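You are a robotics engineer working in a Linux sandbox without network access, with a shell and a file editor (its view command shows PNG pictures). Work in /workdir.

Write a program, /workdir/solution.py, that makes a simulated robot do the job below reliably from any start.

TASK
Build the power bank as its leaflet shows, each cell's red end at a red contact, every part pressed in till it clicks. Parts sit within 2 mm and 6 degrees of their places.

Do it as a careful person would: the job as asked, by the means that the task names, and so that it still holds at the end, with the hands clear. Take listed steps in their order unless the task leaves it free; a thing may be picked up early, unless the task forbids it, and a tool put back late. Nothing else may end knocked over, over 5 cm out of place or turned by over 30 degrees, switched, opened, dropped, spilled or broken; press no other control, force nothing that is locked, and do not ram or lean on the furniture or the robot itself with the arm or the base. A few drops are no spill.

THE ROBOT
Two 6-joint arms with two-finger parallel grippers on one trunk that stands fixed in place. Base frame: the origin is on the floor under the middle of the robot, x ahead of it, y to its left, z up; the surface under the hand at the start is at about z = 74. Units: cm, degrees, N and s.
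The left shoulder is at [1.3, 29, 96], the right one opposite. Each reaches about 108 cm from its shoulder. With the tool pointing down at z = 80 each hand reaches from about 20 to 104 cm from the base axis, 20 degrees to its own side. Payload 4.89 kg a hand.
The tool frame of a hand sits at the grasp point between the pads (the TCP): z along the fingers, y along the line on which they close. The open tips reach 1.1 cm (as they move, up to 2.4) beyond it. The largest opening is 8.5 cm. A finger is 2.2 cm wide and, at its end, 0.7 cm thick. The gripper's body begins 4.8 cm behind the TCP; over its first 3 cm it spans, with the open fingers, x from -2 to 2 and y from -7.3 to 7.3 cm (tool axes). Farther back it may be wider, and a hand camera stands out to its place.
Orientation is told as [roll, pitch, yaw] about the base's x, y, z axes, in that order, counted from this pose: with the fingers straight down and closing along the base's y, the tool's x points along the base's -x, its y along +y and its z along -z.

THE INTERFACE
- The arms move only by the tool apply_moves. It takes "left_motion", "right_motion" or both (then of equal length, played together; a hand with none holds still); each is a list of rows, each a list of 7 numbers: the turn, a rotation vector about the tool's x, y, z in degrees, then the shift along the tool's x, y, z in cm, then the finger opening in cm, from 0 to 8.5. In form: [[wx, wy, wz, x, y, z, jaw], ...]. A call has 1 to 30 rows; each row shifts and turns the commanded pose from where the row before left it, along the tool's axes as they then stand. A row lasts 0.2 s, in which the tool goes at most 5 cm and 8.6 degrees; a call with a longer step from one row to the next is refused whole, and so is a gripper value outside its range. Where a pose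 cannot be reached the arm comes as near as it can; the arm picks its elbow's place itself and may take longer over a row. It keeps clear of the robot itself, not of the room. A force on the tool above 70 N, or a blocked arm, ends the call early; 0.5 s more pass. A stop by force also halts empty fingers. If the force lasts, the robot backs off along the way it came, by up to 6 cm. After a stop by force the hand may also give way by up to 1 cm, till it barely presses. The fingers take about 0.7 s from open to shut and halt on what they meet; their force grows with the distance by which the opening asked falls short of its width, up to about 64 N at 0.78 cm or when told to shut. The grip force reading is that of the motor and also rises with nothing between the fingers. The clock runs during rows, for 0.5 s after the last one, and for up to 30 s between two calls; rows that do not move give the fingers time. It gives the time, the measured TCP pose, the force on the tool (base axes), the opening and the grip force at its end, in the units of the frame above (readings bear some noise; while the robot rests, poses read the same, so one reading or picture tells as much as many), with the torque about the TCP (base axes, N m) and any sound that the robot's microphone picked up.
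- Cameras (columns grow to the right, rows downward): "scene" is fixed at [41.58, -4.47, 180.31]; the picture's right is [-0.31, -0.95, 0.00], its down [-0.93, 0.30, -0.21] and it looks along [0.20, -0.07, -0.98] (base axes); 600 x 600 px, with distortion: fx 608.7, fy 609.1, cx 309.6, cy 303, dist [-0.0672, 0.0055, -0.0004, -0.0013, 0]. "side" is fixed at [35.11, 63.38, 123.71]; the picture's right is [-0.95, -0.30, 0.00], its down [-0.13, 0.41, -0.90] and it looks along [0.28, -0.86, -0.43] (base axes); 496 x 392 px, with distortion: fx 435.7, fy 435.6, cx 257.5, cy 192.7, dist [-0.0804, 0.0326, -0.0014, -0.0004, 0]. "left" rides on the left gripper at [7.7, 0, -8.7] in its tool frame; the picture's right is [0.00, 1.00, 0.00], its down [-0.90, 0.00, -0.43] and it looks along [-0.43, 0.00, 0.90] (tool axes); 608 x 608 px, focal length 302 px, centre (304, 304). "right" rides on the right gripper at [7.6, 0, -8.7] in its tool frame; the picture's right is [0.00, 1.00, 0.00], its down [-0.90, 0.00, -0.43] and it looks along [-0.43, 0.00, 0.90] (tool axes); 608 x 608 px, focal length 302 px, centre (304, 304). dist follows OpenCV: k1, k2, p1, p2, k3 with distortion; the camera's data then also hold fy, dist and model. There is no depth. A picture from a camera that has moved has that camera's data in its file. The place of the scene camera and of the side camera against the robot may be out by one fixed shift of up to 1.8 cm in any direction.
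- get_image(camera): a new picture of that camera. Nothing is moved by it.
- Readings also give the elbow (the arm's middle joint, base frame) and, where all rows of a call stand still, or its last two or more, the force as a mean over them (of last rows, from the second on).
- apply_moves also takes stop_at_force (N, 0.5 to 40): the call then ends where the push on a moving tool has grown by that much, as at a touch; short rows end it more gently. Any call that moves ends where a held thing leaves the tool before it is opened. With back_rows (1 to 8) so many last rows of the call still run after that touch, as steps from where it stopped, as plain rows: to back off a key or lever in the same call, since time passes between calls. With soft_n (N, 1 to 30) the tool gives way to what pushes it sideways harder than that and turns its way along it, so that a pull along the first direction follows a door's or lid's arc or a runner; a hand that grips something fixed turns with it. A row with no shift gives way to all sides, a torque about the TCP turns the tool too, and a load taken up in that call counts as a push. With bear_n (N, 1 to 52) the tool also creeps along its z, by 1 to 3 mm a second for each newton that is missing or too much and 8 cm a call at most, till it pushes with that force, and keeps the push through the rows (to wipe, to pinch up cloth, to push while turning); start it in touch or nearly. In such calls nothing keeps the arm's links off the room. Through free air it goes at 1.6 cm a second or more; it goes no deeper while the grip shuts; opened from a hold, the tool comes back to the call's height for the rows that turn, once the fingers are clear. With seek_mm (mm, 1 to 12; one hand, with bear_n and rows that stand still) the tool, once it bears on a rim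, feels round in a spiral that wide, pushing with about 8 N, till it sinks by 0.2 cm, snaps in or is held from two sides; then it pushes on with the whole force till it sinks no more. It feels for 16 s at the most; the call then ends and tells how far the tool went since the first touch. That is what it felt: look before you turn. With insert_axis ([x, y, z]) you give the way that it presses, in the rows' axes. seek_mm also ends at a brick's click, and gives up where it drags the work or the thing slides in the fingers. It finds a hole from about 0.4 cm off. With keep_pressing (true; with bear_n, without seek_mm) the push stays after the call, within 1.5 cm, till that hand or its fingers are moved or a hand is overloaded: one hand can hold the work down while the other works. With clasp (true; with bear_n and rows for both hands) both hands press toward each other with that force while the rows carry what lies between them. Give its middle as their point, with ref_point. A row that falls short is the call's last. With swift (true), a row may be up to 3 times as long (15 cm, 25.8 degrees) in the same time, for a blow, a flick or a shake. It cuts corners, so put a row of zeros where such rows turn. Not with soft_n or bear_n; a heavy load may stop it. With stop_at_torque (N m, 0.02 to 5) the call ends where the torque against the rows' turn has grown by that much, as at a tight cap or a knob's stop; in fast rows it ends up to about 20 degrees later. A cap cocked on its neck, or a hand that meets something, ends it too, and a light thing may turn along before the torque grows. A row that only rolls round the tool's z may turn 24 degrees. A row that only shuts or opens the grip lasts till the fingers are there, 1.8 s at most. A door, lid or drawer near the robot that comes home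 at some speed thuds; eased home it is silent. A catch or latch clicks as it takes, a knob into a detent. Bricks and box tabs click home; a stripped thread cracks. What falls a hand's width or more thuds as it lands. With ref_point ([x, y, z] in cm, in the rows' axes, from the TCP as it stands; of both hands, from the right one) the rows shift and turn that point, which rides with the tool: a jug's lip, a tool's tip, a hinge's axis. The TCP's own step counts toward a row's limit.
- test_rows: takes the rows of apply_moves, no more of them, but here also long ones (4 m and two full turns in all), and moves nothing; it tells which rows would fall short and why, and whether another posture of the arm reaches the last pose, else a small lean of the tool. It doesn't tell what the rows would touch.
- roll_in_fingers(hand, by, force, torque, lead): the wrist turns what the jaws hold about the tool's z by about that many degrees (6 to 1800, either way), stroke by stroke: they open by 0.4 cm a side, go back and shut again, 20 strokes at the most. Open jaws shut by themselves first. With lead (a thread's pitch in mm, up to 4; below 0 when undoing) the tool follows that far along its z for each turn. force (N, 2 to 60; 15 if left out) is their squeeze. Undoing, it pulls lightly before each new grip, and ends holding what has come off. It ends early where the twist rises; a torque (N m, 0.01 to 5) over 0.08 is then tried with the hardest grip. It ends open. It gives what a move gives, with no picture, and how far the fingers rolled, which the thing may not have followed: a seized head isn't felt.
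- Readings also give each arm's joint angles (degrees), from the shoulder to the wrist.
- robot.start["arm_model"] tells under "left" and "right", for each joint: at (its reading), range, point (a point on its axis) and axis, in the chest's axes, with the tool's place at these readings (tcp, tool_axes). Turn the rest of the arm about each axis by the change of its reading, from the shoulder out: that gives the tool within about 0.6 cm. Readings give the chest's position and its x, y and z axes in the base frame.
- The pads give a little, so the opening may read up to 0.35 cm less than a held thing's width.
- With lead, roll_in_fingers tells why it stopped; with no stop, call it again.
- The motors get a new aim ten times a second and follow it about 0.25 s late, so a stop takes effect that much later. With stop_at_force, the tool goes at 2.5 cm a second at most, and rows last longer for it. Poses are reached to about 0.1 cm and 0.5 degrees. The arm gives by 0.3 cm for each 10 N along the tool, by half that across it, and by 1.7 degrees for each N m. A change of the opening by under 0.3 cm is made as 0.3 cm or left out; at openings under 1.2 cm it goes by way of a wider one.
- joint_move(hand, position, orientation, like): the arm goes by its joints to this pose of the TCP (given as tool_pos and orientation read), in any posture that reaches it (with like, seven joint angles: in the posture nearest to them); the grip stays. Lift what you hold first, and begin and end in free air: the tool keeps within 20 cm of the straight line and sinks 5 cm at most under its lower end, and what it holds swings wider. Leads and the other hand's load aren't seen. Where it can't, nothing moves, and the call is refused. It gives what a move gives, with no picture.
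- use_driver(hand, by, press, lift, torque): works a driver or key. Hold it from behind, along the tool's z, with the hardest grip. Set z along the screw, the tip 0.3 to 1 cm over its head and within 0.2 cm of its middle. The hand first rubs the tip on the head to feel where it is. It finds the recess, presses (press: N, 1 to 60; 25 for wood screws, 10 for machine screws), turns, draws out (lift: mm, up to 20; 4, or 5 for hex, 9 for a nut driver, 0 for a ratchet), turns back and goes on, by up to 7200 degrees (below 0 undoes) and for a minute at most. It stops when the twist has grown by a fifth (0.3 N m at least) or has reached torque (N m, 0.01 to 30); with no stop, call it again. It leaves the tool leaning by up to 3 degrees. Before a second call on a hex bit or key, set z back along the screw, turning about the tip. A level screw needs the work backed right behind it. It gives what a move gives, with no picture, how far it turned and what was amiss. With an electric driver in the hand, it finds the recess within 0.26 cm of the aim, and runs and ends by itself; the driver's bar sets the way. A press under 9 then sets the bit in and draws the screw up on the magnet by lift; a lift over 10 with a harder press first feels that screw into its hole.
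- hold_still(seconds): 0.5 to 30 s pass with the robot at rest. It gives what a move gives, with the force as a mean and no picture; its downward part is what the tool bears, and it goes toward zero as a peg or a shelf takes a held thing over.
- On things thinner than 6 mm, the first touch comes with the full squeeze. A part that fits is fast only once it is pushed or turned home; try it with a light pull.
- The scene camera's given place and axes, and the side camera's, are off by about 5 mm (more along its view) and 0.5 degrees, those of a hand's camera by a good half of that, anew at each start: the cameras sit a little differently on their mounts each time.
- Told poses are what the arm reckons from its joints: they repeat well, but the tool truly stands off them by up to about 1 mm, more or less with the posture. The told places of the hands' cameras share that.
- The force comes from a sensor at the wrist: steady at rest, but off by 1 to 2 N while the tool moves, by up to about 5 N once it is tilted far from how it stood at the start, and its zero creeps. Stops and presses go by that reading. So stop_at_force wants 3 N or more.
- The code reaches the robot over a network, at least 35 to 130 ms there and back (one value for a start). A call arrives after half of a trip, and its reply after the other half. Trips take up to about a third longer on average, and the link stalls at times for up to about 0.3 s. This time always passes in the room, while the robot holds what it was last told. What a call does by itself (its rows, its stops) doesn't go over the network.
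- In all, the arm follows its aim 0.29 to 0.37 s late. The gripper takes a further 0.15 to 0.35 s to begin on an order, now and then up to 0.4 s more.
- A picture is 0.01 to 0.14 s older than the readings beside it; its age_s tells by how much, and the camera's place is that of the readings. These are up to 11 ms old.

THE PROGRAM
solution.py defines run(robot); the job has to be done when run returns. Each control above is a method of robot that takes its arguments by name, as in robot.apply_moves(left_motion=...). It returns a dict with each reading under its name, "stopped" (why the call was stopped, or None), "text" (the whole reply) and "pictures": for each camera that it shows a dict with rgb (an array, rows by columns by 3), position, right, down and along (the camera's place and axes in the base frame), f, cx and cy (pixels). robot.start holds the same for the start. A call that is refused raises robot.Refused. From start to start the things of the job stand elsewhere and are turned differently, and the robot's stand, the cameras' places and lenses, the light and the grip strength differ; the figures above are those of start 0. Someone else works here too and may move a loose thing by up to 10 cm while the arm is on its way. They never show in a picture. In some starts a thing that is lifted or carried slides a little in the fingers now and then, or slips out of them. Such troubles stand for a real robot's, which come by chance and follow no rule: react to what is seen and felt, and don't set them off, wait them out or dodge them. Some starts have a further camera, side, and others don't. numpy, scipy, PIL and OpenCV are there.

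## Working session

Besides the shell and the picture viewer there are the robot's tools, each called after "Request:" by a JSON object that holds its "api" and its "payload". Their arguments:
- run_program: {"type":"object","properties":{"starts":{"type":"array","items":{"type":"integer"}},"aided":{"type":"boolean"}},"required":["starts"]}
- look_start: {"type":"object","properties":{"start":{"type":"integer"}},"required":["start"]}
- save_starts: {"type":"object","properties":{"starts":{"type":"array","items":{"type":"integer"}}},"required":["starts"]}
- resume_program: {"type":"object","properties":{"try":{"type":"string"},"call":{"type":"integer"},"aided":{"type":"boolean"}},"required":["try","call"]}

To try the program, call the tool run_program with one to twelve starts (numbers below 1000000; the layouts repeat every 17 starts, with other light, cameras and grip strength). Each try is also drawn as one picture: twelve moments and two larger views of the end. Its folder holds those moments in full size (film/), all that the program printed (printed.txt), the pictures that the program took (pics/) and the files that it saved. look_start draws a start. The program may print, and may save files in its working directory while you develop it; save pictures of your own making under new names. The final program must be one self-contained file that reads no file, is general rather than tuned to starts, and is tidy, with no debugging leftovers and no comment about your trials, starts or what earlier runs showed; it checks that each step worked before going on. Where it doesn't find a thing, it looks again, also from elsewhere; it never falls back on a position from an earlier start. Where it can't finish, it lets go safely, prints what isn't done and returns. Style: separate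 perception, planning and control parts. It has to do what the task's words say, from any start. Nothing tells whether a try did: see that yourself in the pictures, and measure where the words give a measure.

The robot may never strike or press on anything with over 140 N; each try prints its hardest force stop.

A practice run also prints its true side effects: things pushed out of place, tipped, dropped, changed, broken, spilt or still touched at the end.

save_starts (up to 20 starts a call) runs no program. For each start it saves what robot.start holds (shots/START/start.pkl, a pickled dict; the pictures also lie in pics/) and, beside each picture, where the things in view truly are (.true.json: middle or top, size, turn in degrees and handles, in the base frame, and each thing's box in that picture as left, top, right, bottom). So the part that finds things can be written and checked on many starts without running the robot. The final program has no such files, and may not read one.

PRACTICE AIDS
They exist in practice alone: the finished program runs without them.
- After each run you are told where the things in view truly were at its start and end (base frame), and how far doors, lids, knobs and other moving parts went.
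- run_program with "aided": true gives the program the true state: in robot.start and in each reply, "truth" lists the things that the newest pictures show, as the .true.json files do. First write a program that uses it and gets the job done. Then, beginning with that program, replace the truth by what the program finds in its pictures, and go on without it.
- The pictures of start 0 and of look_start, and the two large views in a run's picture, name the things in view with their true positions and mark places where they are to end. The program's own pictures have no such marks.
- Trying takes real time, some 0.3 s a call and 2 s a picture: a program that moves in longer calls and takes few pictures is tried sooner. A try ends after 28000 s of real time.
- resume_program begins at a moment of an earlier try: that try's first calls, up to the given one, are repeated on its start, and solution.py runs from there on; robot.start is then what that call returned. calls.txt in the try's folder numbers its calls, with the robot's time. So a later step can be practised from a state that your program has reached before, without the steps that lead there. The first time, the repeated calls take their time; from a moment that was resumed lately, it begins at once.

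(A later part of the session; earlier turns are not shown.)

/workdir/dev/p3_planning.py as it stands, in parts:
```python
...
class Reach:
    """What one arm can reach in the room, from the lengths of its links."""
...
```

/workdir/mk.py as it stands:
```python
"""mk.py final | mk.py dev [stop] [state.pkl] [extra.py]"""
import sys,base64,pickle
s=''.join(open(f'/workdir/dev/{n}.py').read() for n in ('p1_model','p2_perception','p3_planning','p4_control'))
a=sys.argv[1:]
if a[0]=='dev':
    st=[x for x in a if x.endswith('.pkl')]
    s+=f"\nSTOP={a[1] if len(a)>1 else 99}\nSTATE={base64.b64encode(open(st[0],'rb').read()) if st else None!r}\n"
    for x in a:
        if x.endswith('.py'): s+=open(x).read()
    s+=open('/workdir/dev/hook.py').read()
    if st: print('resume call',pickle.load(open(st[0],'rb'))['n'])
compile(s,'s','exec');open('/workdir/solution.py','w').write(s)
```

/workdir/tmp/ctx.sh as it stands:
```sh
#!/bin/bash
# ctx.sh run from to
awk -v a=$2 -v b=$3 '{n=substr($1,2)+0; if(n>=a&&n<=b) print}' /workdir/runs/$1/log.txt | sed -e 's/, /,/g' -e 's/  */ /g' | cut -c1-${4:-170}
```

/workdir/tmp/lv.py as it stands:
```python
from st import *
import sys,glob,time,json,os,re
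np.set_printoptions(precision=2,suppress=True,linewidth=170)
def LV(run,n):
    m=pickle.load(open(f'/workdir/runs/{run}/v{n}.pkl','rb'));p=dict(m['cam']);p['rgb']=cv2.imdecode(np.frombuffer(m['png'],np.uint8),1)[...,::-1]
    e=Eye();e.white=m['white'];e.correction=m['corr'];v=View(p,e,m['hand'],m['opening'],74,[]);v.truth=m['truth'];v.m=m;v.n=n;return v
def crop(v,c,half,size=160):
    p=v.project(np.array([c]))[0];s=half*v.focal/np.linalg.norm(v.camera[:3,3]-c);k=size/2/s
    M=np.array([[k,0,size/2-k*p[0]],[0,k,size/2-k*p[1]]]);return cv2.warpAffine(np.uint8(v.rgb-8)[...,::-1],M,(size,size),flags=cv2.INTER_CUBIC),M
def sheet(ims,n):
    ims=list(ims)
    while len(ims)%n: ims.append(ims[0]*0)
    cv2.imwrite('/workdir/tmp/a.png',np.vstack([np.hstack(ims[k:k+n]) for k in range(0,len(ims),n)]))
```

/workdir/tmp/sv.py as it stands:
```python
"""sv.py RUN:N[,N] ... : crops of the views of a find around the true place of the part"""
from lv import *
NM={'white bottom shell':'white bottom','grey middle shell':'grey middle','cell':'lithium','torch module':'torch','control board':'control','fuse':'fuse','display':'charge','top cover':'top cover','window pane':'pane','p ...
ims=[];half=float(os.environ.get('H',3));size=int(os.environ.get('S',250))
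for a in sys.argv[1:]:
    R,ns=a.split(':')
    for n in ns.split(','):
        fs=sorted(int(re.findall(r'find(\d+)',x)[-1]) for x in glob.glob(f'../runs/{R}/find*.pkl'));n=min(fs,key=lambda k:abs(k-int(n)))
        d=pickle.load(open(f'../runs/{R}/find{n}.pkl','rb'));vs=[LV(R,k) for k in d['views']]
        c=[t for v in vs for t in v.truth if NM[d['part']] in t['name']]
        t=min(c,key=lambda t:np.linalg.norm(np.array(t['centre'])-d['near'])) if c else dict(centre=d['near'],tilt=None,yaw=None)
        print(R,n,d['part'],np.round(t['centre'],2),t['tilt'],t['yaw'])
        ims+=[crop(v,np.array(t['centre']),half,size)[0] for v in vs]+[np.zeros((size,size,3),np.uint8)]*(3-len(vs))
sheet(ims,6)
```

View /workdir/tmp/a.png

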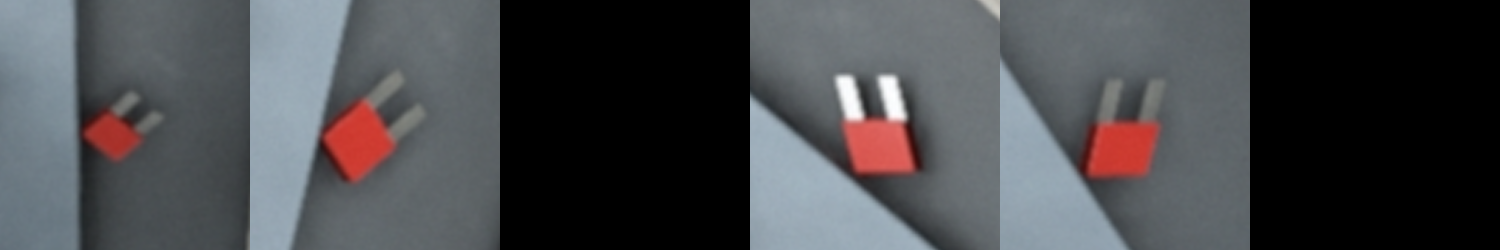

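```bash
cd /workdir; bash tmp/ctx.sh 041_start132 633 953 150 | grep -B1 "SEIZE\|in the way\|SLIDE\|ASIDE" | grep -v "^--\|FIND" | sed -e 's/ F .* w / w /' | awk '/SEIZE/{print;next} /in the way/{print prev} /SLIDE|ASIDE/{print} {prev=$0}' | cut -c1-110
```

```text
[634] SEIZE fuse (83.50,-18.86,76.39) y-45.0 p-0.0 r0.0 w0.83 grazes True doubt 1.2
[636] r 1 [83.5,-18.86,76.81] [0.0,0.0,-45.1] tip 0.47 w 2.24 0.3 
[650] SEIZE fuse (83.87,-19.48,76.50) y-134.0 p0.0 r4.0 w1.10 grazes True doubt 1.2
[652] r 1 [83.89,-19.45,76.9] [3.8,-0.1,-133.9] tip 0.58 w 2.53 0.6 
[665] SLIDE 16 False 
[666] SEIZE fuse (83.47,-20.14,76.38) y-135.0 p-0.0 r0.0 w1.11 grazes True doubt 1.2
[669] r 1 [83.5,-20.17,76.79] [-0.2,-0.1,-134.9] tip 0.47 w 2.53 0.5 
[683] SEIZE fuse (84.72,-19.25,76.31) y22.0 p-0.0 r0.0 w1.28 grazes True doubt 1.2
[686] r 1 [84.72,-19.33,76.79] [-0.1,0.2,21.9] tip 0.48 w 2.68 0.2 
[700] SEIZE fuse (84.36,-19.02,76.61) y44.5 p-10.0 r-3.0 w1.10 grazes True doubt 1.2
[702] r 1 [84.32,-19.09,77.03] [-3.3,-9.9,44.6] tip 0.71 w 2.53 0.1 
[715] SLIDE 16 False 
[716] SEIZE fuse (84.10,-19.48,76.26) y22.0 p-0.0 r0.0 w1.28 grazes True doubt 1.2
[719] r 1 [84.08,-19.53,76.74] [0.5,0.1,22.3] tip 0.43 w 2.73 1.0 
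[735] SEIZE fuse (84.09,-19.77,76.47) y135.0 p-0.0 r-6.0 w0.81 grazes True doubt 1.2
[737] r 1 [84.12,-19.78,76.97] [-5.7,-0.1,134.8] tip 0.63 w 2.2 0.1 
[751] SEIZE fuse (84.32,-19.56,76.39) y-23.0 p-0.0 r0.0 w1.13 grazes True doubt 1.2
[753] r 1 [84.4,-19.59,76.8] [0.1,0.1,-23.0] tip 0.48 w 2.55 0.7 
[776] SLIDE 16 True [ 0. -3.]
[791] SEIZE fuse (83.71,-19.30,76.39) y-23.0 p-0.0 r0.0 w1.11 grazes True doubt 1.2
[793] r 1 [83.75,-19.28,76.78] [0.0,0.1,-23.1] tip 0.46 w 2.53 0.5 
[807] SEIZE fuse (84.60,-19.48,76.39) y0.0 p-0.0 r0.0 w1.24 grazes True doubt 1.2
[815] ASIDE lean 0
[836] SEIZE fuse (54.69,-10.99,76.38) y135.0 p0.0 r-0.0 w1.10 grazes True doubt 0.4
[849] SEIZE fuse (57.06,2.12,86.00) y-90.1 p-44.8 r-0.2 w1.10 grazes True doubt 0.4
[880] SLIDE 2 False 
[881] SEIZE fuse (43.26,-10.07,80.49) y176.0 p-20.0 r0.0 w0.41 grazes True doubt 1.2
[889] ASIDE lean 0
[911] SEIZE fuse (53.30,-9.11,76.44) y-123.1 p-0.0 r-0.0 w1.10 grazes True doubt 0.4
[924] SEIZE fuse (56.99,-2.11,85.89) y90.2 p-45.1 r-0.1 w1.10 grazes True doubt 0.4
[944] ASIDE lean 0
```

```bash
cd /workdir; python3 mk.py dev 99 dev/plain.py; cat dev/plain.py; echo
```

```text
CAP=1900
```

Request:
{"api": "run_program", "payload": {"starts": [138,139,140,141,142,143,144,145,146,147,148,149], "aided": true}}

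```text
start 138: the program ran to its end; ended at 805 s after 577 calls; force stops 0; side effects: none; picture: runs/043_start138/film.png
truly, at the start (base frame, cm): white bottom shell middle [58.7, -12.6, 74.7], turned 138.0 degrees; grey middle shell middle [50.9, -36.8, 75.2], turned -145.0 degrees; torch module middle [79.5, -7.3, 75.7], turned -98.0 degrees; green control board middle [82.3, -12.7, 75.8], turned -84.0 degrees; charge display middle [85.1, -7.3, 75.7], turned -80.0 degrees; red blade fuse middle [85.1, -17.7, 75.4], turned -90.0 degrees; red blade fuse middle [79.5, -17.7, 75.4], turned -90.0 degrees; teal top cover middle [75.2, -41.1, 74.6], turned 76.0 degrees; smoked window pane middle [85.1, -24.3, 75.4], turned -97.0 degrees; orange power button middle [72.6, -16.1, 74.6], turned 127.0 degrees; green lithium cell middle [50.3, 7.4, 74.9], turned -45.0 degrees; green lithium cell middle [71.7, 11.7, 75.4], turned 90.0 degrees; green lithium cell middle [72.6, 21.0, 74.9], turned 14.0 degrees; green lithium cell middle [80.1, 11.7, 75.4], turned -90.0 degrees; green lithium cell middle [57.7, -1.8, 74.9], turned -1.0 degrees; green lithium cell middle [71.7, 2.3, 75.4], turned -90.0 degrees
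truly, at the end (base frame, cm): white bottom shell middle [39.0, -4.1, 74.7], turned -90.0 degrees; grey middle shell middle [39.0, -4.1, 76.4], turned -90.0 degrees; torch module middle [39.0, -11.4, 74.7], turned -91.0 degrees; green control board middle [39.0, -11.6, 76.9], turned -91.0 degrees; charge display middle [38.4, -11.6, 77.6], turned -90.0 degrees; red blade fuse middle [39.9, -9.6, 77.2], turned -90.0 degrees; red blade fuse middle [38.1, -9.6, 77.2], turned -90.0 degrees; teal top cover middle [39.0, -4.1, 78.0], turned -90.0 degrees; smoked window pane middle [38.4, -11.6, 78.6], turned -90.0 degrees; orange power button middle [40.5, -11.6, 78.6], turned 155.0 degrees; green lithium cell middle [37.9, -5.5, 75.2], turned -91.0 degrees; green lithium cell middle [40.1, 1.6, 75.2], turned -90.0 degrees; green lithium cell middle [37.9, 1.6, 77.3], turned -90.0 degrees; green lithium cell middle [40.1, 1.6, 77.3], turned -90.0 degrees; green lithium cell middle [40.1, -5.5, 75.2], turned -90.0 degrees; green lithium cell middle [37.9, 1.6, 75.2], turned -90.0 degrees
[577] The power bank is built; every part clicked in.

start 139: the program ran to its end; ended at 773 s after 585 calls; force stops 0; side effects: none; picture: runs/043_start139/film.png
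truly, at the start (base frame, cm): white bottom shell middle [54.3, -17.1, 74.7], turned 55.0 degrees; grey middle shell middle [49.2, -39.1, 75.2], turned 46.0 degrees; torch module middle [69.5, -7.3, 75.7], turned -98.0 degrees; green control board middle [72.3, -12.7, 75.8], turned -84.0 degrees; charge display middle [75.1, -7.3, 75.7], turned -80.0 degrees; red blade fuse middle [75.1, -17.7, 75.4], turned -90.0 degrees; red blade fuse middle [69.5, -17.7, 75.4], turned -90.0 degrees; teal top cover middle [76.2, -40.3, 74.6], turned -95.0 degrees; smoked window pane middle [75.1, -24.3, 75.4], turned -97.0 degrees; orange power button middle [48.6, -3.8, 74.6], turned -50.0 degrees; green lithium cell middle [40.2, 0.6, 74.9], turned -88.0 degrees; green lithium cell middle [62.1, 19.9, 74.9], turned -139.0 degrees; green lithium cell middle [65.9, 11.7, 75.4], turned -90.0 degrees; green lithium cell middle [82.7, 15.4, 74.9], turned 2.0 degrees; green lithium cell middle [57.5, 2.3, 75.4], turned 90.0 degrees; green lithium cell middle [61.7, 2.3, 75.4], turned -90.0 degrees
truly, at the end (base frame, cm): white bottom shell middle [55.8, -17.1, 74.7], turned -92.0 degrees; grey middle shell middle [55.8, -17.1, 76.4], turned -92.0 degrees; torch module middle [55.6, -24.4, 74.7], turned -92.0 degrees; green control board middle [55.6, -24.6, 76.9], turned -92.0 degrees; charge display middle [55.0, -24.5, 77.6], turned -92.0 degrees; teal top cover middle [55.8, -17.1, 78.0], turned -92.0 degrees; smoked window pane middle [55.0, -24.5, 78.6], turned -92.0 degrees; orange power button middle [57.1, -24.6, 78.6], turned 19.0 degrees; green lithium cell middle [54.6, -18.5, 77.3], turned -91.0 degrees; green lithium cell middle [54.8, -11.4, 77.3], turned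 -91.0 degrees; green lithium cell middle [56.8, -18.5, 77.3], turned -91.0 degrees; green lithium cell middle [57.0, -11.4, 77.3], turned -91.0 degrees; green lithium cell middle [54.6, -18.5, 75.2], turned -92.0 degrees; green lithium cell middle [56.8, -18.5, 75.2], turned -92.0 degrees; green lithium cell middle [57.0, -11.4, 75.2], turned -92.0 degrees; green lithium cell middle [54.8, -11.4, 75.2], turned -92.0 degrees
[585] The power bank is built; every part clicked in.

start 140: the program ran to its end; ended at 978 s after 681 calls; force stops 0; side effects: none; picture: runs/043_start140/film.png
truly, at the start (base frame, cm): white bottom shell middle [58.5, -13.2, 74.7], turned -13.0 degrees; grey middle shell middle [43.0, -18.7, 75.2], turned 100.0 degrees; torch module middle [73.4, -9.4, 75.7], turned -98.0 degrees; green control board middle [76.2, -14.8, 75.8], turned -84.0 degrees; charge display middle [79.0, -9.4, 75.7], turned -80.0 degrees; red blade fuse middle [79.0, -19.8, 75.4], turned -90.0 degrees; red blade fuse middle [73.4, -19.8, 75.4], turned -90.0 degrees; teal top cover middle [69.2, -49.8, 74.6], turned -16.0 degrees; smoked window pane middle [79.0, -26.4, 75.4], turned -97.0 degrees; orange power button middle [66.6, -27.1, 74.6], turned -59.0 degrees; green lithium cell middle [53.6, 11.2, 74.9], turned 96.0 degrees; green lithium cell middle [66.7, 11.7, 75.4], turned 90.0 degrees; green lithium cell middle [63.7, 18.7, 74.9], turned 20.0 degrees; green lithium cell middle [80.0, 11.3, 75.2], turned -164.0 degrees; green lithium cell middle [49.7, -3.0, 74.9], turned 141.0 degrees; green lithium cell middle [66.7, 0.6, 75.4], turned 93.0 degrees
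truly, at the end (base frame, cm): white bottom shell middle [55.7, -20.1, 74.7], turned -92.0 degrees; grey middle shell middle [55.7, -20.1, 76.4], turned -92.0 degrees; torch module middle [55.4, -27.4, 74.7], turned -92.0 degrees; green control board middle [55.4, -27.6, 76.9], turned -94.0 degrees; charge display middle [54.8, -27.6, 77.6], turned -92.0 degrees; red blade fuse middle [56.4, -25.7, 77.3], turned -92.0 degrees; red blade fuse middle [54.6, -25.6, 77.2], turned -91.0 degrees; teal top cover middle [55.7, -20.1, 78.0], turned -92.0 degrees; smoked window pane middle [54.8, -27.6, 78.6], turned -92.0 degrees; orange power button middle [56.9, -27.7, 78.6], turned -175.0 degrees; green lithium cell middle [54.5, -21.5, 77.2], turned -92.0 degrees; green lithium cell middle [56.7, -21.6, 77.3], turned -92.0 degrees; green lithium cell middle [54.8, -14.4, 77.3], turned -92.0 degrees; green lithium cell middle [57.0, -14.5, 77.3], turned -93.0 degrees; green lithium cell middle [56.7, -21.6, 75.2], turned -92.0 degrees; green lithium cell middle [54.5, -21.5, 75.2], turned -92.0 degrees
[681] The power bank is built; every part clicked in.

start 141: the program ran to its end; ended at 914 s after 657 calls; force stops 0; side effects: none; picture: runs/043_start141/film.png
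truly, at the start (base frame, cm): white bottom shell middle [63.1, -20.4, 74.7], turned 180.0 degrees; grey middle shell middle [64.7, -32.2, 75.2], turned -8.0 degrees; torch module middle [79.5, -12.3, 75.7], turned -98.0 degrees; green control board middle [82.3, -17.7, 75.8], turned -84.0 degrees; charge display middle [85.1, -12.3, 75.7], turned -80.0 degrees; red blade fuse middle [85.1, -22.7, 75.4], turned -90.0 degrees; red blade fuse middle [79.5, -22.7, 75.4], turned -90.0 degrees; teal top cover middle [78.7, -47.1, 74.6], turned -100.0 degrees; smoked window pane middle [85.1, -29.3, 75.4], turned -97.0 degrees; orange power button middle [75.1, -21.9, 74.6], turned 36.0 degrees; green lithium cell middle [53.3, -10.2, 74.9], turned -75.0 degrees; green lithium cell middle [69.4, 6.5, 75.4], turned -13.0 degrees; green lithium cell middle [75.9, 6.7, 75.4], turned -90.0 degrees; green lithium cell middle [80.1, 6.7, 75.4], turned -90.0 degrees; green lithium cell middle [67.5, -2.7, 75.4], turned 90.0 degrees; green lithium cell middle [67.1, -11.9, 74.9], turned -37.0 degrees
truly, at the end (base frame, cm): white bottom shell middle [38.3, -9.8, 74.7], turned -91.0 degrees; grey middle shell middle [38.3, -9.8, 76.4], turned -91.0 degrees; torch module middle [38.1, -17.1, 74.7], turned -91.0 degrees; green control board middle [38.1, -17.3, 76.9], turned -92.0 degrees; charge display middle [37.5, -17.3, 77.6], turned -91.0 degrees; teal top cover middle [38.3, -9.8, 78.0], turned -91.0 degrees; smoked window pane middle [37.5, -17.3, 78.6], turned -91.0 degrees; orange power button middle [39.6, -17.3, 78.6], turned -122.0 degrees; green lithium cell middle [37.1, -11.2, 75.2], turned -91.0 degrees; green lithium cell middle [39.5, -4.1, 75.1], turned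 -91.0 degrees; green lithium cell middle [37.1, -11.2, 77.3], turned -91.0 degrees; green lithium cell middle [37.3, -4.1, 77.3], turned -91.0 degrees; green lithium cell middle [37.3, -4.1, 75.2], turned -91.0 degrees; green lithium cell middle [39.3, -11.2, 75.2], turned -91.0 degrees; green lithium cell middle [39.3, -11.2, 77.3], turned -91.0 degrees; green lithium cell middle [39.5, -4.1, 77.3], turned -91.0 degrees
[657] The power bank is built; every part clicked in.

start 142: the program ran to its end; ended at 855 s after 586 calls; force stops 0; side effects: none; picture: runs/043_start142/film.png
truly, at the start (base frame, cm): white bottom shell middle [50.2, -25.3, 74.7], turned -26.0 degrees; grey middle shell middle [42.1, -40.1, 75.2], turned -8.0 degrees; torch module middle [69.5, -17.3, 75.7], turned -98.0 degrees; green control board middle [72.3, -22.7, 75.8], turned -84.0 degrees; charge display middle [75.1, -17.3, 75.7], turned -80.0 degrees; red blade fuse middle [75.1, -27.7, 75.4], turned -90.0 degrees; red blade fuse middle [69.5, -27.7, 75.4], turned -90.0 degrees; teal top cover middle [64.5, -54.9, 74.6], turned -100.0 degrees; smoked window pane middle [75.1, -34.3, 75.4], turned -97.0 degrees; orange power button middle [56.1, -11.0, 75.1], turned -81.0 degrees; green lithium cell middle [42.0, 4.2, 74.9], turned 51.0 degrees; green lithium cell middle [56.9, 9.8, 74.9], turned -51.0 degrees; green lithium cell middle [65.9, 1.7, 75.4], turned -90.0 degrees; green lithium cell middle [80.3, 4.9, 74.9], turned 70.0 degrees; green lithium cell middle [48.0, -10.9, 74.9], turned 129.0 degrees; green lithium cell middle [61.7, -7.7, 75.4], turned -90.0 degrees
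truly, at the end (base frame, cm): white bottom shell middle [37.9, -13.8, 74.7], turned -91.0 degrees; grey middle shell middle [37.9, -13.8, 76.4], turned -91.0 degrees; torch module middle [37.9, -21.1, 74.7], turned -91.0 degrees; green control board middle [37.8, -21.3, 76.9], turned -91.0 degrees; charge display middle [37.2, -21.3, 77.6], turned -91.0 degrees; teal top cover middle [37.9, -13.8, 78.0], turned -91.0 degrees; smoked window pane middle [37.2, -21.3, 78.6], turned -91.0 degrees; orange power button middle [39.3, -21.3, 78.6], turned 117.0 degrees; green lithium cell middle [39.0, -15.2, 75.2], turned -91.0 degrees; green lithium cell middle [39.1, -8.1, 75.2], turned -90.0 degrees; green lithium cell middle [36.8, -15.2, 77.3], turned -91.0 degrees; green lithium cell middle [39.1, -8.1, 77.3], turned -91.0 degrees; green lithium cell middle [36.8, -15.2, 75.1], turned -91.0 degrees; green lithium cell middle [36.9, -8.1, 75.2], turned -91.0 degrees; green lithium cell middle [39.0, -15.2, 77.3], turned -91.0 degrees; green lithium cell middle [36.9, -8.1, 77.3], turned -90.0 degrees
[586] The power bank is built; every part clicked in.

start 143: the program ran to its end; ended at 809 s after 618 calls; force stops 0; side effects: none; picture: runs/043_start143/film.png
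truly, at the start (base frame, cm): white bottom shell middle [50.4, -8.1, 74.7], turned 93.0 degrees; grey middle shell middle [62.8, -33.5, 75.2], turned 116.0 degrees; torch module middle [74.5, -7.3, 75.7], turned -98.0 degrees; green control board middle [77.3, -12.7, 75.8], turned -84.0 degrees; charge display middle [80.1, -7.3, 75.7], turned -80.0 degrees; red blade fuse middle [80.1, -17.7, 75.4], turned -90.0 degrees; red blade fuse middle [74.5, -17.7, 75.4], turned -90.0 degrees; teal top cover middle [77.9, -44.8, 74.6], turned -120.0 degrees; smoked window pane middle [80.1, -24.3, 75.4], turned -97.0 degrees; orange power button middle [42.1, -20.9, 74.6], turned 111.0 degrees; green lithium cell middle [57.1, 9.9, 75.2], turned -27.0 degrees; green lithium cell middle [67.8, 20.6, 74.9], turned -153.0 degrees; green lithium cell middle [70.9, 11.7, 75.4], turned -90.0 degrees; green lithium cell middle [79.8, 20.0, 74.9], turned -159.0 degrees; green lithium cell middle [61.0, 3.1, 75.4], turned 3.0 degrees; green lithium cell middle [66.7, 2.3, 75.4], turned -90.0 degrees
truly, at the end (base frame, cm): white bottom shell middle [44.5, -8.4, 74.7], turned -92.0 degrees; grey middle shell middle [44.5, -8.4, 76.4], turned -92.0 degrees; torch module middle [44.2, -15.7, 74.7], turned -92.0 degrees; green control board middle [44.2, -15.9, 76.9], turned -92.0 degrees; charge display middle [43.6, -15.8, 77.6], turned -92.0 degrees; teal top cover middle [44.5, -8.4, 78.0], turned -92.0 degrees; smoked window pane middle [43.7, -15.8, 78.6], turned -92.0 degrees; orange power button middle [45.8, -15.9, 78.6], turned 114.0 degrees; green lithium cell middle [45.6, -9.8, 75.2], turned -92.0 degrees; green lithium cell middle [45.6, -9.8, 77.3], turned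 -93.0 degrees; green lithium cell middle [45.8, -2.7, 75.2], turned -92.0 degrees; green lithium cell middle [45.8, -2.7, 77.3], turned -91.0 degrees; green lithium cell middle [43.3, -9.8, 75.2], turned -92.0 degrees; green lithium cell middle [43.6, -2.7, 75.1], turned -92.0 degrees; green lithium cell middle [43.3, -9.8, 77.3], turned -92.0 degrees; green lithium cell middle [43.6, -2.7, 77.3], turned -92.0 degrees
[618] The power bank is built; every part clicked in.

start 144: the program ran to its end; ended at 857 s after 597 calls; force stops 0; side effects: none; picture: runs/043_start144/film.png
truly, at the start (base frame, cm): white bottom shell middle [51.3, -16.4, 74.7], turned -135.0 degrees; grey middle shell middle [46.1, -36.0, 75.2], turned -45.0 degrees; torch module middle [74.5, -7.3, 75.7], turned -98.0 degrees; green control board middle [77.3, -12.7, 75.8], turned -84.0 degrees; charge display middle [80.1, -7.3, 75.7], turned -80.0 degrees; red blade fuse middle [80.1, -17.7, 75.4], turned -90.0 degrees; red blade fuse middle [74.5, -17.7, 75.4], turned -90.0 degrees; teal top cover middle [68.7, -40.6, 74.6], turned 62.0 degrees; smoked window pane middle [80.1, -24.3, 75.4], turned -97.0 degrees; orange power button middle [63.3, -27.2, 74.6], turned -19.0 degrees; green lithium cell middle [50.1, 9.1, 74.9], turned 3.0 degrees; green lithium cell middle [66.7, 11.7, 75.4], turned 90.0 degrees; green lithium cell middle [72.4, 20.7, 74.9], turned 155.0 degrees; green lithium cell middle [84.7, 13.9, 74.9], turned -10.0 degrees; green lithium cell middle [58.3, 6.6, 75.3], turned -175.0 degrees; green lithium cell middle [66.7, 2.3, 75.4], turned -90.0 degrees
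truly, at the end (base frame, cm): white bottom shell middle [44.6, -11.3, 74.7], turned -91.0 degrees; grey middle shell middle [44.6, -11.3, 76.4], turned -91.0 degrees; torch module middle [44.4, -18.6, 74.7], turned -91.0 degrees; green control board middle [44.4, -18.8, 76.9], turned -91.0 degrees; charge display middle [43.8, -18.7, 77.6], turned -91.0 degrees; teal top cover middle [44.6, -11.3, 78.0], turned -91.0 degrees; smoked window pane middle [43.8, -18.7, 78.6], turned -91.0 degrees; orange power button middle [45.9, -18.8, 78.6], turned 7.0 degrees; green lithium cell middle [43.4, -12.7, 75.1], turned -91.0 degrees; green lithium cell middle [43.4, -12.7, 77.3], turned -91.0 degrees; green lithium cell middle [43.6, -5.6, 77.3], turned -91.0 degrees; green lithium cell middle [45.8, -5.6, 77.2], turned -91.0 degrees; green lithium cell middle [43.6, -5.6, 75.1], turned -92.0 degrees; green lithium cell middle [45.6, -12.7, 75.2], turned -91.0 degrees; green lithium cell middle [45.8, -5.6, 75.2], turned -91.0 degrees; green lithium cell middle [45.6, -12.7, 77.3], turned -91.0 degrees
[479] The fuse has clicked but seems 4 mm off its place.
[597] The power bank is built; every part clicked in.

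start 145: the program ran to its end; ended at 771 s after 592 calls; force stops 0; side effects: none; picture: runs/043_start145/film.png
truly, at the start (base frame, cm): white bottom shell middle [51.2, -12.0, 74.7], turned -82.0 degrees; grey middle shell middle [51.4, -41.8, 75.2], turned -119.0 degrees; torch module middle [71.8, -15.1, 75.7], turned -91.0 degrees; green control board middle [75.2, -20.2, 75.8], turned -77.0 degrees; charge display middle [77.4, -14.5, 75.7], turned -73.0 degrees; red blade fuse middle [78.6, -24.8, 75.4], turned -83.0 degrees; red blade fuse middle [73.0, -25.4, 75.4], turned -83.0 degrees; teal top cover middle [71.0, -49.4, 74.6], turned -174.0 degrees; smoked window pane middle [79.4, -31.3, 75.4], turned -90.0 degrees; orange power button middle [65.9, -6.2, 74.6], turned 176.0 degrees; green lithium cell middle [46.2, 6.8, 74.9], turned 34.0 degrees; green lithium cell middle [66.2, 19.7, 75.1], turned -94.0 degrees; green lithium cell middle [70.9, 11.7, 75.4], turned -90.0 degrees; green lithium cell middle [75.1, 11.7, 75.4], turned -90.0 degrees; green lithium cell middle [54.1, 6.3, 74.9], turned -78.0 degrees; green lithium cell middle [66.7, 2.3, 75.4], turned -90.0 degrees
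truly, at the end (base frame, cm): white bottom shell middle [44.8, -10.3, 74.7], turned -92.0 degrees; grey middle shell middle [44.8, -10.3, 76.4], turned -92.0 degrees; torch module middle [44.6, -17.6, 74.7], turned -92.0 degrees; green control board middle [44.6, -17.8, 76.9], turned -91.0 degrees; charge display middle [44.0, -17.8, 77.6], turned -92.0 degrees; red blade fuse middle [43.8, -15.8, 77.2], turned -91.0 degrees; teal top cover middle [44.8, -10.3, 78.0], turned -92.0 degrees; smoked window pane middle [44.0, -17.8, 78.6], turned -92.0 degrees; orange power button middle [46.1, -17.8, 78.6], turned 157.0 degrees; green lithium cell middle [43.6, -11.7, 75.2], turned -92.0 degrees; green lithium cell middle [46.1, -4.7, 77.3], turned -92.0 degrees; green lithium cell middle [46.1, -4.7, 75.1], turned -91.0 degrees; green lithium cell middle [43.8, -4.6, 77.3], turned -92.0 degrees; green lithium cell middle [45.9, -11.7, 75.2], turned -92.0 degrees; green lithium cell middle [43.8, -4.6, 75.2], turned -92.0 degrees; green lithium cell middle [45.9, -11.7, 77.3], turned -91.0 degrees
[592] The power bank is built; every part clicked in.

start 146: the program ran to its end; ended at 1026 s after 717 calls; force stops 0; side effects: none; picture: runs/043_start146/film.png
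truly, at the start (base frame, cm): white bottom shell middle [56.2, -26.5, 74.7], turned -88.0 degrees; grey middle shell middle [47.3, -29.1, 75.2], turned 102.0 degrees; torch module middle [67.7, -8.7, 75.7], turned -95.0 degrees; green control board middle [70.8, -14.0, 75.8], turned -81.0 degrees; charge display middle [73.3, -8.4, 75.7], turned -77.0 degrees; red blade fuse middle [73.8, -18.8, 75.4], turned -87.0 degrees; red blade fuse middle [68.3, -19.1, 75.4], turned -87.0 degrees; teal top cover middle [78.3, -46.8, 74.6], turned -5.0 degrees; smoked window pane middle [74.2, -25.4, 75.4], turned -94.0 degrees; orange power button middle [79.3, -19.3, 74.6], turned -102.0 degrees; green lithium cell middle [50.1, 3.3, 74.9], turned -37.0 degrees; green lithium cell middle [59.7, 13.9, 75.4], turned -104.0 degrees; green lithium cell middle [65.9, 11.7, 75.4], turned -90.0 degrees; green lithium cell middle [79.8, 11.2, 74.9], turned 75.0 degrees; green lithium cell middle [48.8, -5.6, 74.9], turned -15.0 degrees; green lithium cell middle [61.7, 2.3, 75.4], turned -90.0 degrees
truly, at the end (base frame, cm): white bottom shell middle [38.3, -2.1, 74.7], turned -91.0 degrees; grey middle shell middle [38.3, -2.1, 76.4], turned -91.0 degrees; torch module middle [38.2, -9.4, 74.7], turned -91.0 degrees; green control board middle [38.2, -9.5, 76.9], turned -91.0 degrees; charge display middle [37.6, -9.5, 77.6], turned -91.0 degrees; red blade fuse middle [39.1, -7.6, 77.3], turned -91.0 degrees; red blade fuse middle [37.3, -7.5, 77.2], turned -91.0 degrees; teal top cover middle [38.3, -2.1, 78.0], turned -91.0 degrees; smoked window pane middle [37.6, -9.5, 78.6], turned -91.0 degrees; orange power button middle [39.7, -9.5, 78.6], turned 6.0 degrees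; green lithium cell middle [39.3, -3.5, 75.2], turned -91.0 degrees; green lithium cell middle [39.4, 3.6, 75.2], turned -91.0 degrees; green lithium cell middle [37.1, -3.4, 77.2], turned -90.0 degrees; green lithium cell middle [39.4, 3.6, 77.3], turned -91.0 degrees; green lithium cell middle [37.1, -3.4, 75.1], turned -90.0 degrees; green lithium cell middle [37.2, 3.7, 75.2], turned -90.0 degrees
[717] The power bank is built; every part clicked in.

start 147: the program ran to its end; ended at 1959 s after 1153 calls; force stops 1, the hardest at 70 N; side effects: none; picture: runs/043_start147/film.png
truly, at the start (base frame, cm): white bottom shell middle [43.8, -21.5, 74.7], turned -29.0 degrees; grey middle shell middle [54.9, -43.3, 75.2], turned 104.0 degrees; torch module middle [69.5, -7.3, 75.7], turned -98.0 degrees; green control board middle [72.3, -12.7, 75.8], turned -84.0 degrees; charge display middle [75.1, -7.3, 75.7], turned -80.0 degrees; red blade fuse middle [75.1, -17.7, 75.4], turned -90.0 degrees; red blade fuse middle [69.5, -17.7, 75.4], turned -90.0 degrees; teal top cover middle [70.2, -46.4, 74.6], turned 62.0 degrees; smoked window pane middle [75.1, -24.3, 75.4], turned -97.0 degrees; orange power button middle [57.5, -10.7, 74.6], turned -142.0 degrees; green lithium cell middle [56.0, 8.4, 75.4], turned 171.0 degrees; green lithium cell middle [62.7, 20.8, 74.9], turned -23.0 degrees; green lithium cell middle [65.9, 11.7, 75.4], turned -90.0 degrees; green lithium cell middle [68.2, 19.1, 75.2], turned -114.0 degrees; green lithium cell middle [40.7, -0.8, 74.9], turned 96.0 degrees; green lithium cell middle [61.7, 2.3, 75.4], turned -90.0 degrees
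truly, at the end (base frame, cm): white bottom shell middle [48.9, -10.2, 74.7], turned -90.0 degrees; grey middle shell middle [48.9, -10.2, 76.4], turned -90.0 degrees; torch module middle [48.9, -17.5, 74.7], turned -91.0 degrees; green control board middle [48.9, -17.6, 76.9], turned -90.0 degrees; charge display middle [75.1, -7.3, 75.7], turned -80.0 degrees; red blade fuse middle [48.0, -15.7, 77.2], turned -88.0 degrees; red blade fuse middle [52.5, -21.1, 74.5], turned 22.0 degrees; teal top cover middle [70.2, -46.4, 74.6], turned 62.0 degrees; smoked window pane middle [75.1, -24.3, 75.4], turned -97.0 degrees; orange power button middle [57.5, -10.7, 74.6], turned -142.0 degrees; green lithium cell middle [47.9, -4.5, 75.1], turned -90.0 degrees; green lithium cell middle [47.9, -4.5, 77.3], turned -90.0 degrees; green lithium cell middle [50.1, -11.6, 77.2], turned -90.0 degrees; green lithium cell middle [50.1, -4.5, 77.2], turned -90.0 degrees; green lithium cell middle [47.8, -11.6, 75.2], turned -90.0 degrees; green lithium cell middle [50.0, -11.6, 75.2], turned -90.0 degrees
[1152] Giving up: too many setbacks
[1153] Not fitted: fuse, display, top cover, window pane, power button

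start 148: the program ran to its end; ended at 1017 s after 665 calls; force stops 0; side effects: none; picture: runs/043_start148/film.png
truly, at the start (base frame, cm): white bottom shell middle [47.1, -24.7, 74.7], turned -180.0 degrees; grey middle shell middle [44.6, -48.3, 75.2], turned 74.0 degrees; torch module middle [69.7, -18.4, 75.7], turned -93.0 degrees; green control board middle [73.0, -23.5, 75.8], turned -79.0 degrees; charge display middle [75.2, -17.9, 75.7], turned -75.0 degrees; red blade fuse middle [76.2, -28.3, 75.4], turned -85.0 degrees; red blade fuse middle [70.6, -28.8, 75.4], turned -85.0 degrees; teal top cover middle [71.8, -54.8, 74.6], turned -87.0 degrees; smoked window pane middle [76.8, -34.8, 75.4], turned -92.0 degrees; orange power button middle [54.2, -13.2, 74.6], turned 3.0 degrees; green lithium cell middle [52.6, 13.2, 74.9], turned 9.0 degrees; green lithium cell middle [62.7, 2.6, 75.4], turned 89.0 degrees; green lithium cell middle [67.0, 6.7, 75.4], turned -92.0 degrees; green lithium cell middle [79.6, 3.7, 74.9], turned 50.0 degrees; green lithium cell middle [58.3, -6.8, 75.4], turned 89.0 degrees; green lithium cell middle [62.5, -6.8, 75.4], turned -91.0 degrees
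truly, at the end (base frame, cm): white bottom shell middle [45.1, -10.2, 74.7], turned -90.0 degrees; grey middle shell middle [45.1, -10.2, 76.4], turned -90.0 degrees; torch module middle [45.1, -17.5, 74.7], turned -90.0 degrees; green control board middle [45.1, -17.7, 76.9], turned -91.0 degrees; charge display middle [44.5, -17.7, 77.6], turned -90.0 degrees; red blade fuse middle [46.0, -15.7, 77.2], turned -90.0 degrees; teal top cover middle [45.1, -10.2, 78.0], turned -90.0 degrees; smoked window pane middle [44.5, -17.7, 78.6], turned -90.0 degrees; orange power button middle [46.6, -17.7, 78.6], turned 149.0 degrees; green lithium cell middle [44.0, -4.5, 75.2], turned -90.0 degrees; green lithium cell middle [46.2, -4.5, 75.2], turned -90.0 degrees; green lithium cell middle [44.0, -4.5, 77.3], turned -90.0 degrees; green lithium cell middle [46.2, -4.5, 77.3], turned -90.0 degrees; green lithium cell middle [44.0, -11.6, 75.2], turned -90.0 degrees; green lithium cell middle [46.2, -11.6, 75.1], turned -90.0 degrees; green lithium cell middle [46.2, -11.6, 77.3], turned -90.0 degrees
[665] The power bank is built; every part clicked in.

start 149: the program ran to its end; ended at 818 s after 600 calls; force stops 0; side effects: none; picture: runs/043_start149/film.png
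truly, at the start (base frame, cm): white bottom shell middle [44.3, 11.1, 74.7], turned -97.0 degrees; grey middle shell middle [43.7, -38.6, 75.2], turned -48.0 degrees; torch module middle [74.5, -7.3, 75.7], turned -98.0 degrees; green control board middle [77.3, -12.7, 75.8], turned -84.0 degrees; charge display middle [80.1, -7.3, 75.7], turned -80.0 degrees; red blade fuse middle [80.1, -17.7, 75.4], turned -90.0 degrees; red blade fuse middle [74.5, -17.7, 75.4], turned -90.0 degrees; teal top cover middle [77.7, -42.6, 74.6], turned 77.0 degrees; smoked window pane middle [80.1, -24.3, 75.4], turned -97.0 degrees; orange power button middle [62.4, -29.5, 74.6], turned 88.0 degrees; green lithium cell middle [62.5, 11.7, 75.4], turned -90.0 degrees; green lithium cell middle [66.7, 11.7, 75.4], turned 90.0 degrees; green lithium cell middle [70.9, 11.7, 75.4], turned -90.0 degrees; green lithium cell middle [75.1, 11.7, 75.4], turned -90.0 degrees; green lithium cell middle [62.4, 0.4, 75.5], turned -75.0 degrees; green lithium cell middle [66.7, 2.3, 75.4], turned -90.0 degrees
truly, at the end (base frame, cm): white bottom shell middle [37.9, -10.0, 74.7], turned -90.0 degrees; grey middle shell middle [37.9, -10.0, 76.4], turned -90.0 degrees; torch module middle [37.9, -17.3, 74.7], turned -90.0 degrees; green control board middle [37.9, -17.5, 76.9], turned -90.0 degrees; charge display middle [37.3, -17.5, 77.6], turned -90.0 degrees; teal top cover middle [37.9, -10.0, 78.0], turned -90.0 degrees; smoked window pane middle [37.3, -17.5, 78.6], turned -90.0 degrees; orange power button middle [39.4, -17.5, 78.6], turned 136.0 degrees; green lithium cell middle [36.8, -4.3, 75.1], turned -91.0 degrees; green lithium cell middle [39.0, -11.4, 77.3], turned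 -90.0 degrees; green lithium cell middle [39.0, -4.3, 75.2], turned -90.0 degrees; green lithium cell middle [36.8, -4.3, 77.3], turned -90.0 degrees; green lithium cell middle [36.8, -11.4, 75.2], turned -90.0 degrees; green lithium cell middle [39.0, -11.4, 75.2], turned -90.0 degrees; green lithium cell middle [36.8, -11.4, 77.3], turned -90.0 degrees; green lithium cell middle [39.0, -4.3, 77.3], turned -90.0 degrees
[600] The power bank is built; every part clicked in.
```

```bash
cd /workdir; python3 tmp/ev2.py 043 | cut -c1-1800; grep -B8 "seems" runs/043_start144/log.txt | sed -e 's/, /,/g' | cut -c1-170
```

```text
== 043_start138
== 043_start139
== 043_start140
 2 cell [121-188]: 141:"cell lies aslant in its bay" 158:F1.0(54.7,-14.2,75.9)t6/6e7.1 
 6 cell [281-356]: 297:F1.2(55.1,16.9,74.9)t0/7e0.1 314:"cell lies aslant in its bay" 331:F1.2(54.9,-21.4,77.9)t0/11e0.1 
== 043_start141
 14 top cover [477-600]: 554:"top cover has not clicked in" 569:F1.8(38.2,-9.8,78.1)t0/1e0.1 
== 043_start142
== 043_start143
 5 grey middle shell [208-253]: 223:F1.8(60.5,-24.4,75.2)t0/0e0.1 
== 043_start144
 0 cell [66-117]: 74:SLIP 92:F1.1(50.5,1.3,74.9)t0/5e0.0 
 12 fuse [453-479]: 479:"fuse has clicked but seems 4 mm off its place." 
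== 043_start145
== 043_start146
 0 cell [66-118]: 74:SLIP 92:F1.1(47.9,-4.7,75.)t0/71e0.1 
 7 cell [301-352]: 309:SLIP 327:F1.2(45.7,-4.9,74.9)t0/4e6.6 
 8 cell [352-431]: 371:"cell lies aslant in its bay" 386:F1.0(36.8,3.5,77.9)t4/6e2.7 392:SLIP F1.1(31.2,-5.3,75.)t0/78e6.0 
== 043_start147
 11 fuse [400-756]: 409:SLIP 427:F1.3(54.3,-15.8,74.2)t71/90e0.1 438:SLIP F0.8(52.5,-15.8,74.3)t94/90e0.2 463:"left arm stopped: stopped in row 1 (left hand): forc" 468:SLIP F0.7(52.4,-16.1,74.2)t85/90e0.1 488:"fingers did not close on fuse" F0.7(52.4,-16.4,74.2)t82/90e0.1 505:slide- 513:"fingers did not close on fuse" F0.7(52.4,-16.7,74.3)t90/90e0.2 536:SLIP F0.7(52.4,-15.7,74.3)t89/90e0.1 564:"something is in way of fingers at fuse" F0.7(52.4,-15.7,74.3)t91/90e0.1 587:slide- 592:"something is in way of fingers at fuse" F1.0(52.4,-15.7,74.3)t91/90e0.1 621:"fingers did not close on fuse" F0.4(50.2,-15.2,77.7)t84/90e4.2 639:slide- 639:"fingers can't get at fuse" F0.4(50.2,-15.1,77.5)t74/90e4.0 656:slide- ...+9
 12 fuse [756--1]: 781:F0.9(52.6,-15.5,74.2)t80/90e0.1 781:slide- 781:"fingers can't get at fuse" F0.8(52.6,-15.5,74.2)t78/90e0.1 798:slide- 798:"fingers can't get at fuse" F0.9(52.6,-15.4,74.2)t84/90e0.1 815:slide- 815:slide- 815:"fingers can't get at fuse" F0.9(52.6,-15.5,74.3)t83/90e0.1 832:slide- 832:"fingers can't get at fuse" F1.0(52.6,-15.4,74.4)t95/90e0.2 849:slide- 849:"fingers can't get at fuse" F0.3(50.2,-15.1,77.7)t81/0e2.1 866:slide- 866:slide- 866:"fingers can't get at fuse" F0.3(50.3,-15.1,77.6)t85/0e2.2 883:slide- 883:"fingers can't get at fuse" F0.3(50.2,-15.1,77.7)t76/0e2.2 900:slide- ...+37
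== 043_start148
 lay_out_shell  [0-52]: 18:SLIP 36:F1.8(45.,-9.8,74.8)t0/0e0.1 
 7 cell [298-398]: 306:SLIP 324:F1.1(64.,-15.8,74.9)t0/148e0.1 329:SLIP F1.2(51.5,-13.,74.9)t0/125e0.1 351:aside0 F1.1(55.4,-21.6,74.9)t0/124e0.1 
== 043_start149
 0 cell [66-127]: 86:"cell lies aslant in its bay" 101:F1.0(36.9,-11.3,75.9)t6/5e0.0 
[474] r 1 [45.55,-16.14,80.19] [0.3,-0.2,-90.0] tip 3.85 F [-0.6,1.0,16.3] w 1.09 61.9  
[475] r 1 [45.53,-16.14,79.94] [0.5,-0.3,-90.1] tip 3.60 F [1.7,0.1,14.3] w 1.09 62.1 snap 
[476] r 3 [45.53,-16.15,79.95] [0.4,-0.3,-90.1] tip 3.60 F [0.2,1.3,-0.6] w 1.68 0.0  
[477] r 5 [45.46,-16.18,82.45] [0.5,-0.3,-90.1] tip 6.10 F [0.4,-0.2,-2.6] w 1.68 0.0  
[478] r 3 [45.56,-22.57,81.88] [0.2,0.1,-90.1] tip 5.59 F [0.6,2.5,-0.5] w 2.96 0.2  
[479]    fit grey middle shell [479] (44.44,-10.06,75.20) y-91.3 p0.0 r-0.0 [0.64] err [ 0.04  1.34 -0.01] -0.3 tilt 0 
[479]    fit grey middle shell [479] (44.42,-11.03,75.20) y-91.3 p0.0 r-0.0 [0.7] err [ 0.02  0.37 -0.01] -0.3 tilt 0 
[479]    fit fuse [479] (45.19,-16.92,76.42) y-88.9 p-0.0 r-0.0 [0.86] err [-0.01 -0.02  0.02] 0.1 tilt 1 
[479] PRINT The fuse has clicked but seems 4 mm off its place.
```

```bash
cd /workdir; bash tmp/ctx.sh 043_start144 460 484 140 | awk '!s[$0]++'; cd tmp; H=3.5 S=250 python3 sv.py 043_start147:427,455,781,815
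```

```text
[460] r 3 [80.11,-18.3,79.55] [-0.1,0.2,-89.7] tip 3.21 F [0.7,1.1,-0.8] w 1.09 62.1 
[461] r 14 [45.56,-16.17,82.25] [0.1,0.1,-90.0] tip 5.91 F [0.5,1.5,0.4] w 1.09 62.2 
[462] fit fuse [462] (45.64,-15.56,78.70) y-90.0 p0.2 r0.1 [0.87] err [ 0.03 0.04 -0. ] -0.0 tilt 0 inhand (-0.61,0.07,-3.56) y-0.0 p0.1 r-0
[462] fit grey middle shell [462] (44.69,-10.06,75.24) y-90.1 p-0.0 r-0.0 [0.82] err [-0.01 0.04 0.03] -0.1 tilt 0 
[463] r 2 [45.47,-16.15,82.22] [0.1,0.1,-90.0] tip 5.88 F [0.5,1.1,0.5] w 1.09 62.2 
[464] r 2 [45.46,-16.13,81.05] [0.1,0.1,-90.0] tip 4.71 F [0.5,1.5,0.0] w 1.09 61.7 
[465] fit fuse [465] (45.54,-15.52,77.50) y-90.0 p0.3 r0.0 [0.86] err [ 0.04 0.07 -0. ] -0.0 tilt 0 inhand (-0.60,0.08,-3.55) y-0.0 p0.2 r-0
[465] fit grey middle shell [465] (44.69,-10.06,75.21) y-90.1 p-0.0 r-0.0 [0.83] err [-0.01 0.05 -0. ] -0.1 tilt 0 
[466] r 2 [45.47,-16.16,80.83] [0.1,0.1,-90.0] tip 4.49 F [0.7,1.0,-0.3] w 1.09 61.7 
[467] r 3 [45.56,-16.17,80.79] [0.1,0.1,-90.0] tip 4.45 F [0.0,1.1,-0.5] w 1.09 61.6 
[468] r 3 [45.5,-16.12,80.86] [-0.1,-0.6,-90.0] tip 4.52 F [1.5,1.4,-0.3] w 1.09 61.6 
[469] r 3 [45.51,-16.14,80.82] [-0.1,-0.6,-90.0] tip 4.48 F [0.2,2.1,-1.1] w 1.09 61.3 
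[470] r 1 [45.54,-16.12,80.67] [-0.1,-0.5,-90.0] tip 4.33 F [-0.1,1.8,2.2] w 1.09 61.7 
[471] r 1 [45.53,-16.12,80.53] [-0.1,-0.6,-90.0] tip 4.19 F [0.0,0.6,4.6] w 1.09 62.6 
[472] r 1 [45.52,-16.14,80.45] [0.2,-0.3,-90.0] tip 4.11 F [-0.5,1.3,10.0] w 1.09 61.8 
[473] r 1 [45.52,-16.14,80.44] [0.3,-0.2,-90.0] tip 4.10 F [-1.2,0.8,14.9] w 1.09 62.0 
[474] r 1 [45.55,-16.14,80.19] [0.3,-0.2,-90.0] tip 3.85 F [-0.6,1.0,16.3] w 1.09 61.9 
[475] r 1 [45.53,-16.14,79.94] [0.5,-0.3,-90.1] tip 3.60 F [1.7,0.1,14.3] w 1.09 62.1 snap 
[476] r 3 [45.53,-16.15,79.95] [0.4,-0.3,-90.1] tip 3.60 F [0.2,1.3,-0.6] w 1.68 0.0 
[477] r 5 [45.46,-16.18,82.45] [0.5,-0.3,-90.1] tip 6.10 F [0.4,-0.2,-2.6] w 1.68 0.0 
[478] r 3 [45.56,-22.57,81.88] [0.2,0.1,-90.1] tip 5.59 F [0.6,2.5,-0.5] w 2.96 0.2 
[479] fit grey middle shell [479] (44.44,-10.06,75.20) y-91.3 p0.0 r-0.0 [0.64] err [ 0.04 1.34 -0.01] -0.3 tilt 0 
[479] fit grey middle shell [479] (44.42,-11.03,75.20) y-91.3 p0.0 r-0.0 [0.7] err [ 0.02 0.37 -0.01] -0.3 tilt 0 
[479] fit fuse [479] (45.19,-16.92,76.42) y-88.9 p-0.0 r-0.0 [0.86] err [-0.01 -0.02 0.02] 0.1 tilt 1 
[479] PRINT The fuse has clicked but seems 4 mm off its place.
[479] ===== 13 display t=692.5
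[480] r 12 [80.98,-14.76,80.33] [0.0,0.3,-80.8] tip 4.04 F [0.6,1.9,0.2] w 2.96 0.1 
[481] sight display 481 0.67 (80.10,-7.29,75.30) y-79.9
[482] r 3 [80.11,-7.34,80.16] [0.2,-0.2,-79.9] tip 3.87 F [0.6,0.5,-0.9] w 2.96 0.0 
[483] fit display [481,483] (80.09,-7.28,75.29) y-80.0 p1.1 r-0.2 [0.92 0.92] err [-0. 0.01 0.04] 0.0 tilt 0 
[483] SEIZE display (80.09,-7.28,78.15) y-80.0 p-0.0 r0.0 w1.80 grazes False doubt False
[484] r 3 [80.11,-7.31,78.17] [0.2,-0.2,-79.9] tip 1.88 F [0.6,0.7,0.1] w 2.96 0.1 
043_start147 427 fuse [ 54.3 -15.9  74.2] 90 8.0
043_start147 456 fuse [ 52.4 -15.7  74.2] 90 -89.0
043_start147 781 fuse [ 52.5 -15.4  74.2] 90 -65.0
043_start147 815 fuse [ 52.5 -15.4  74.2] 90 -65.0
```

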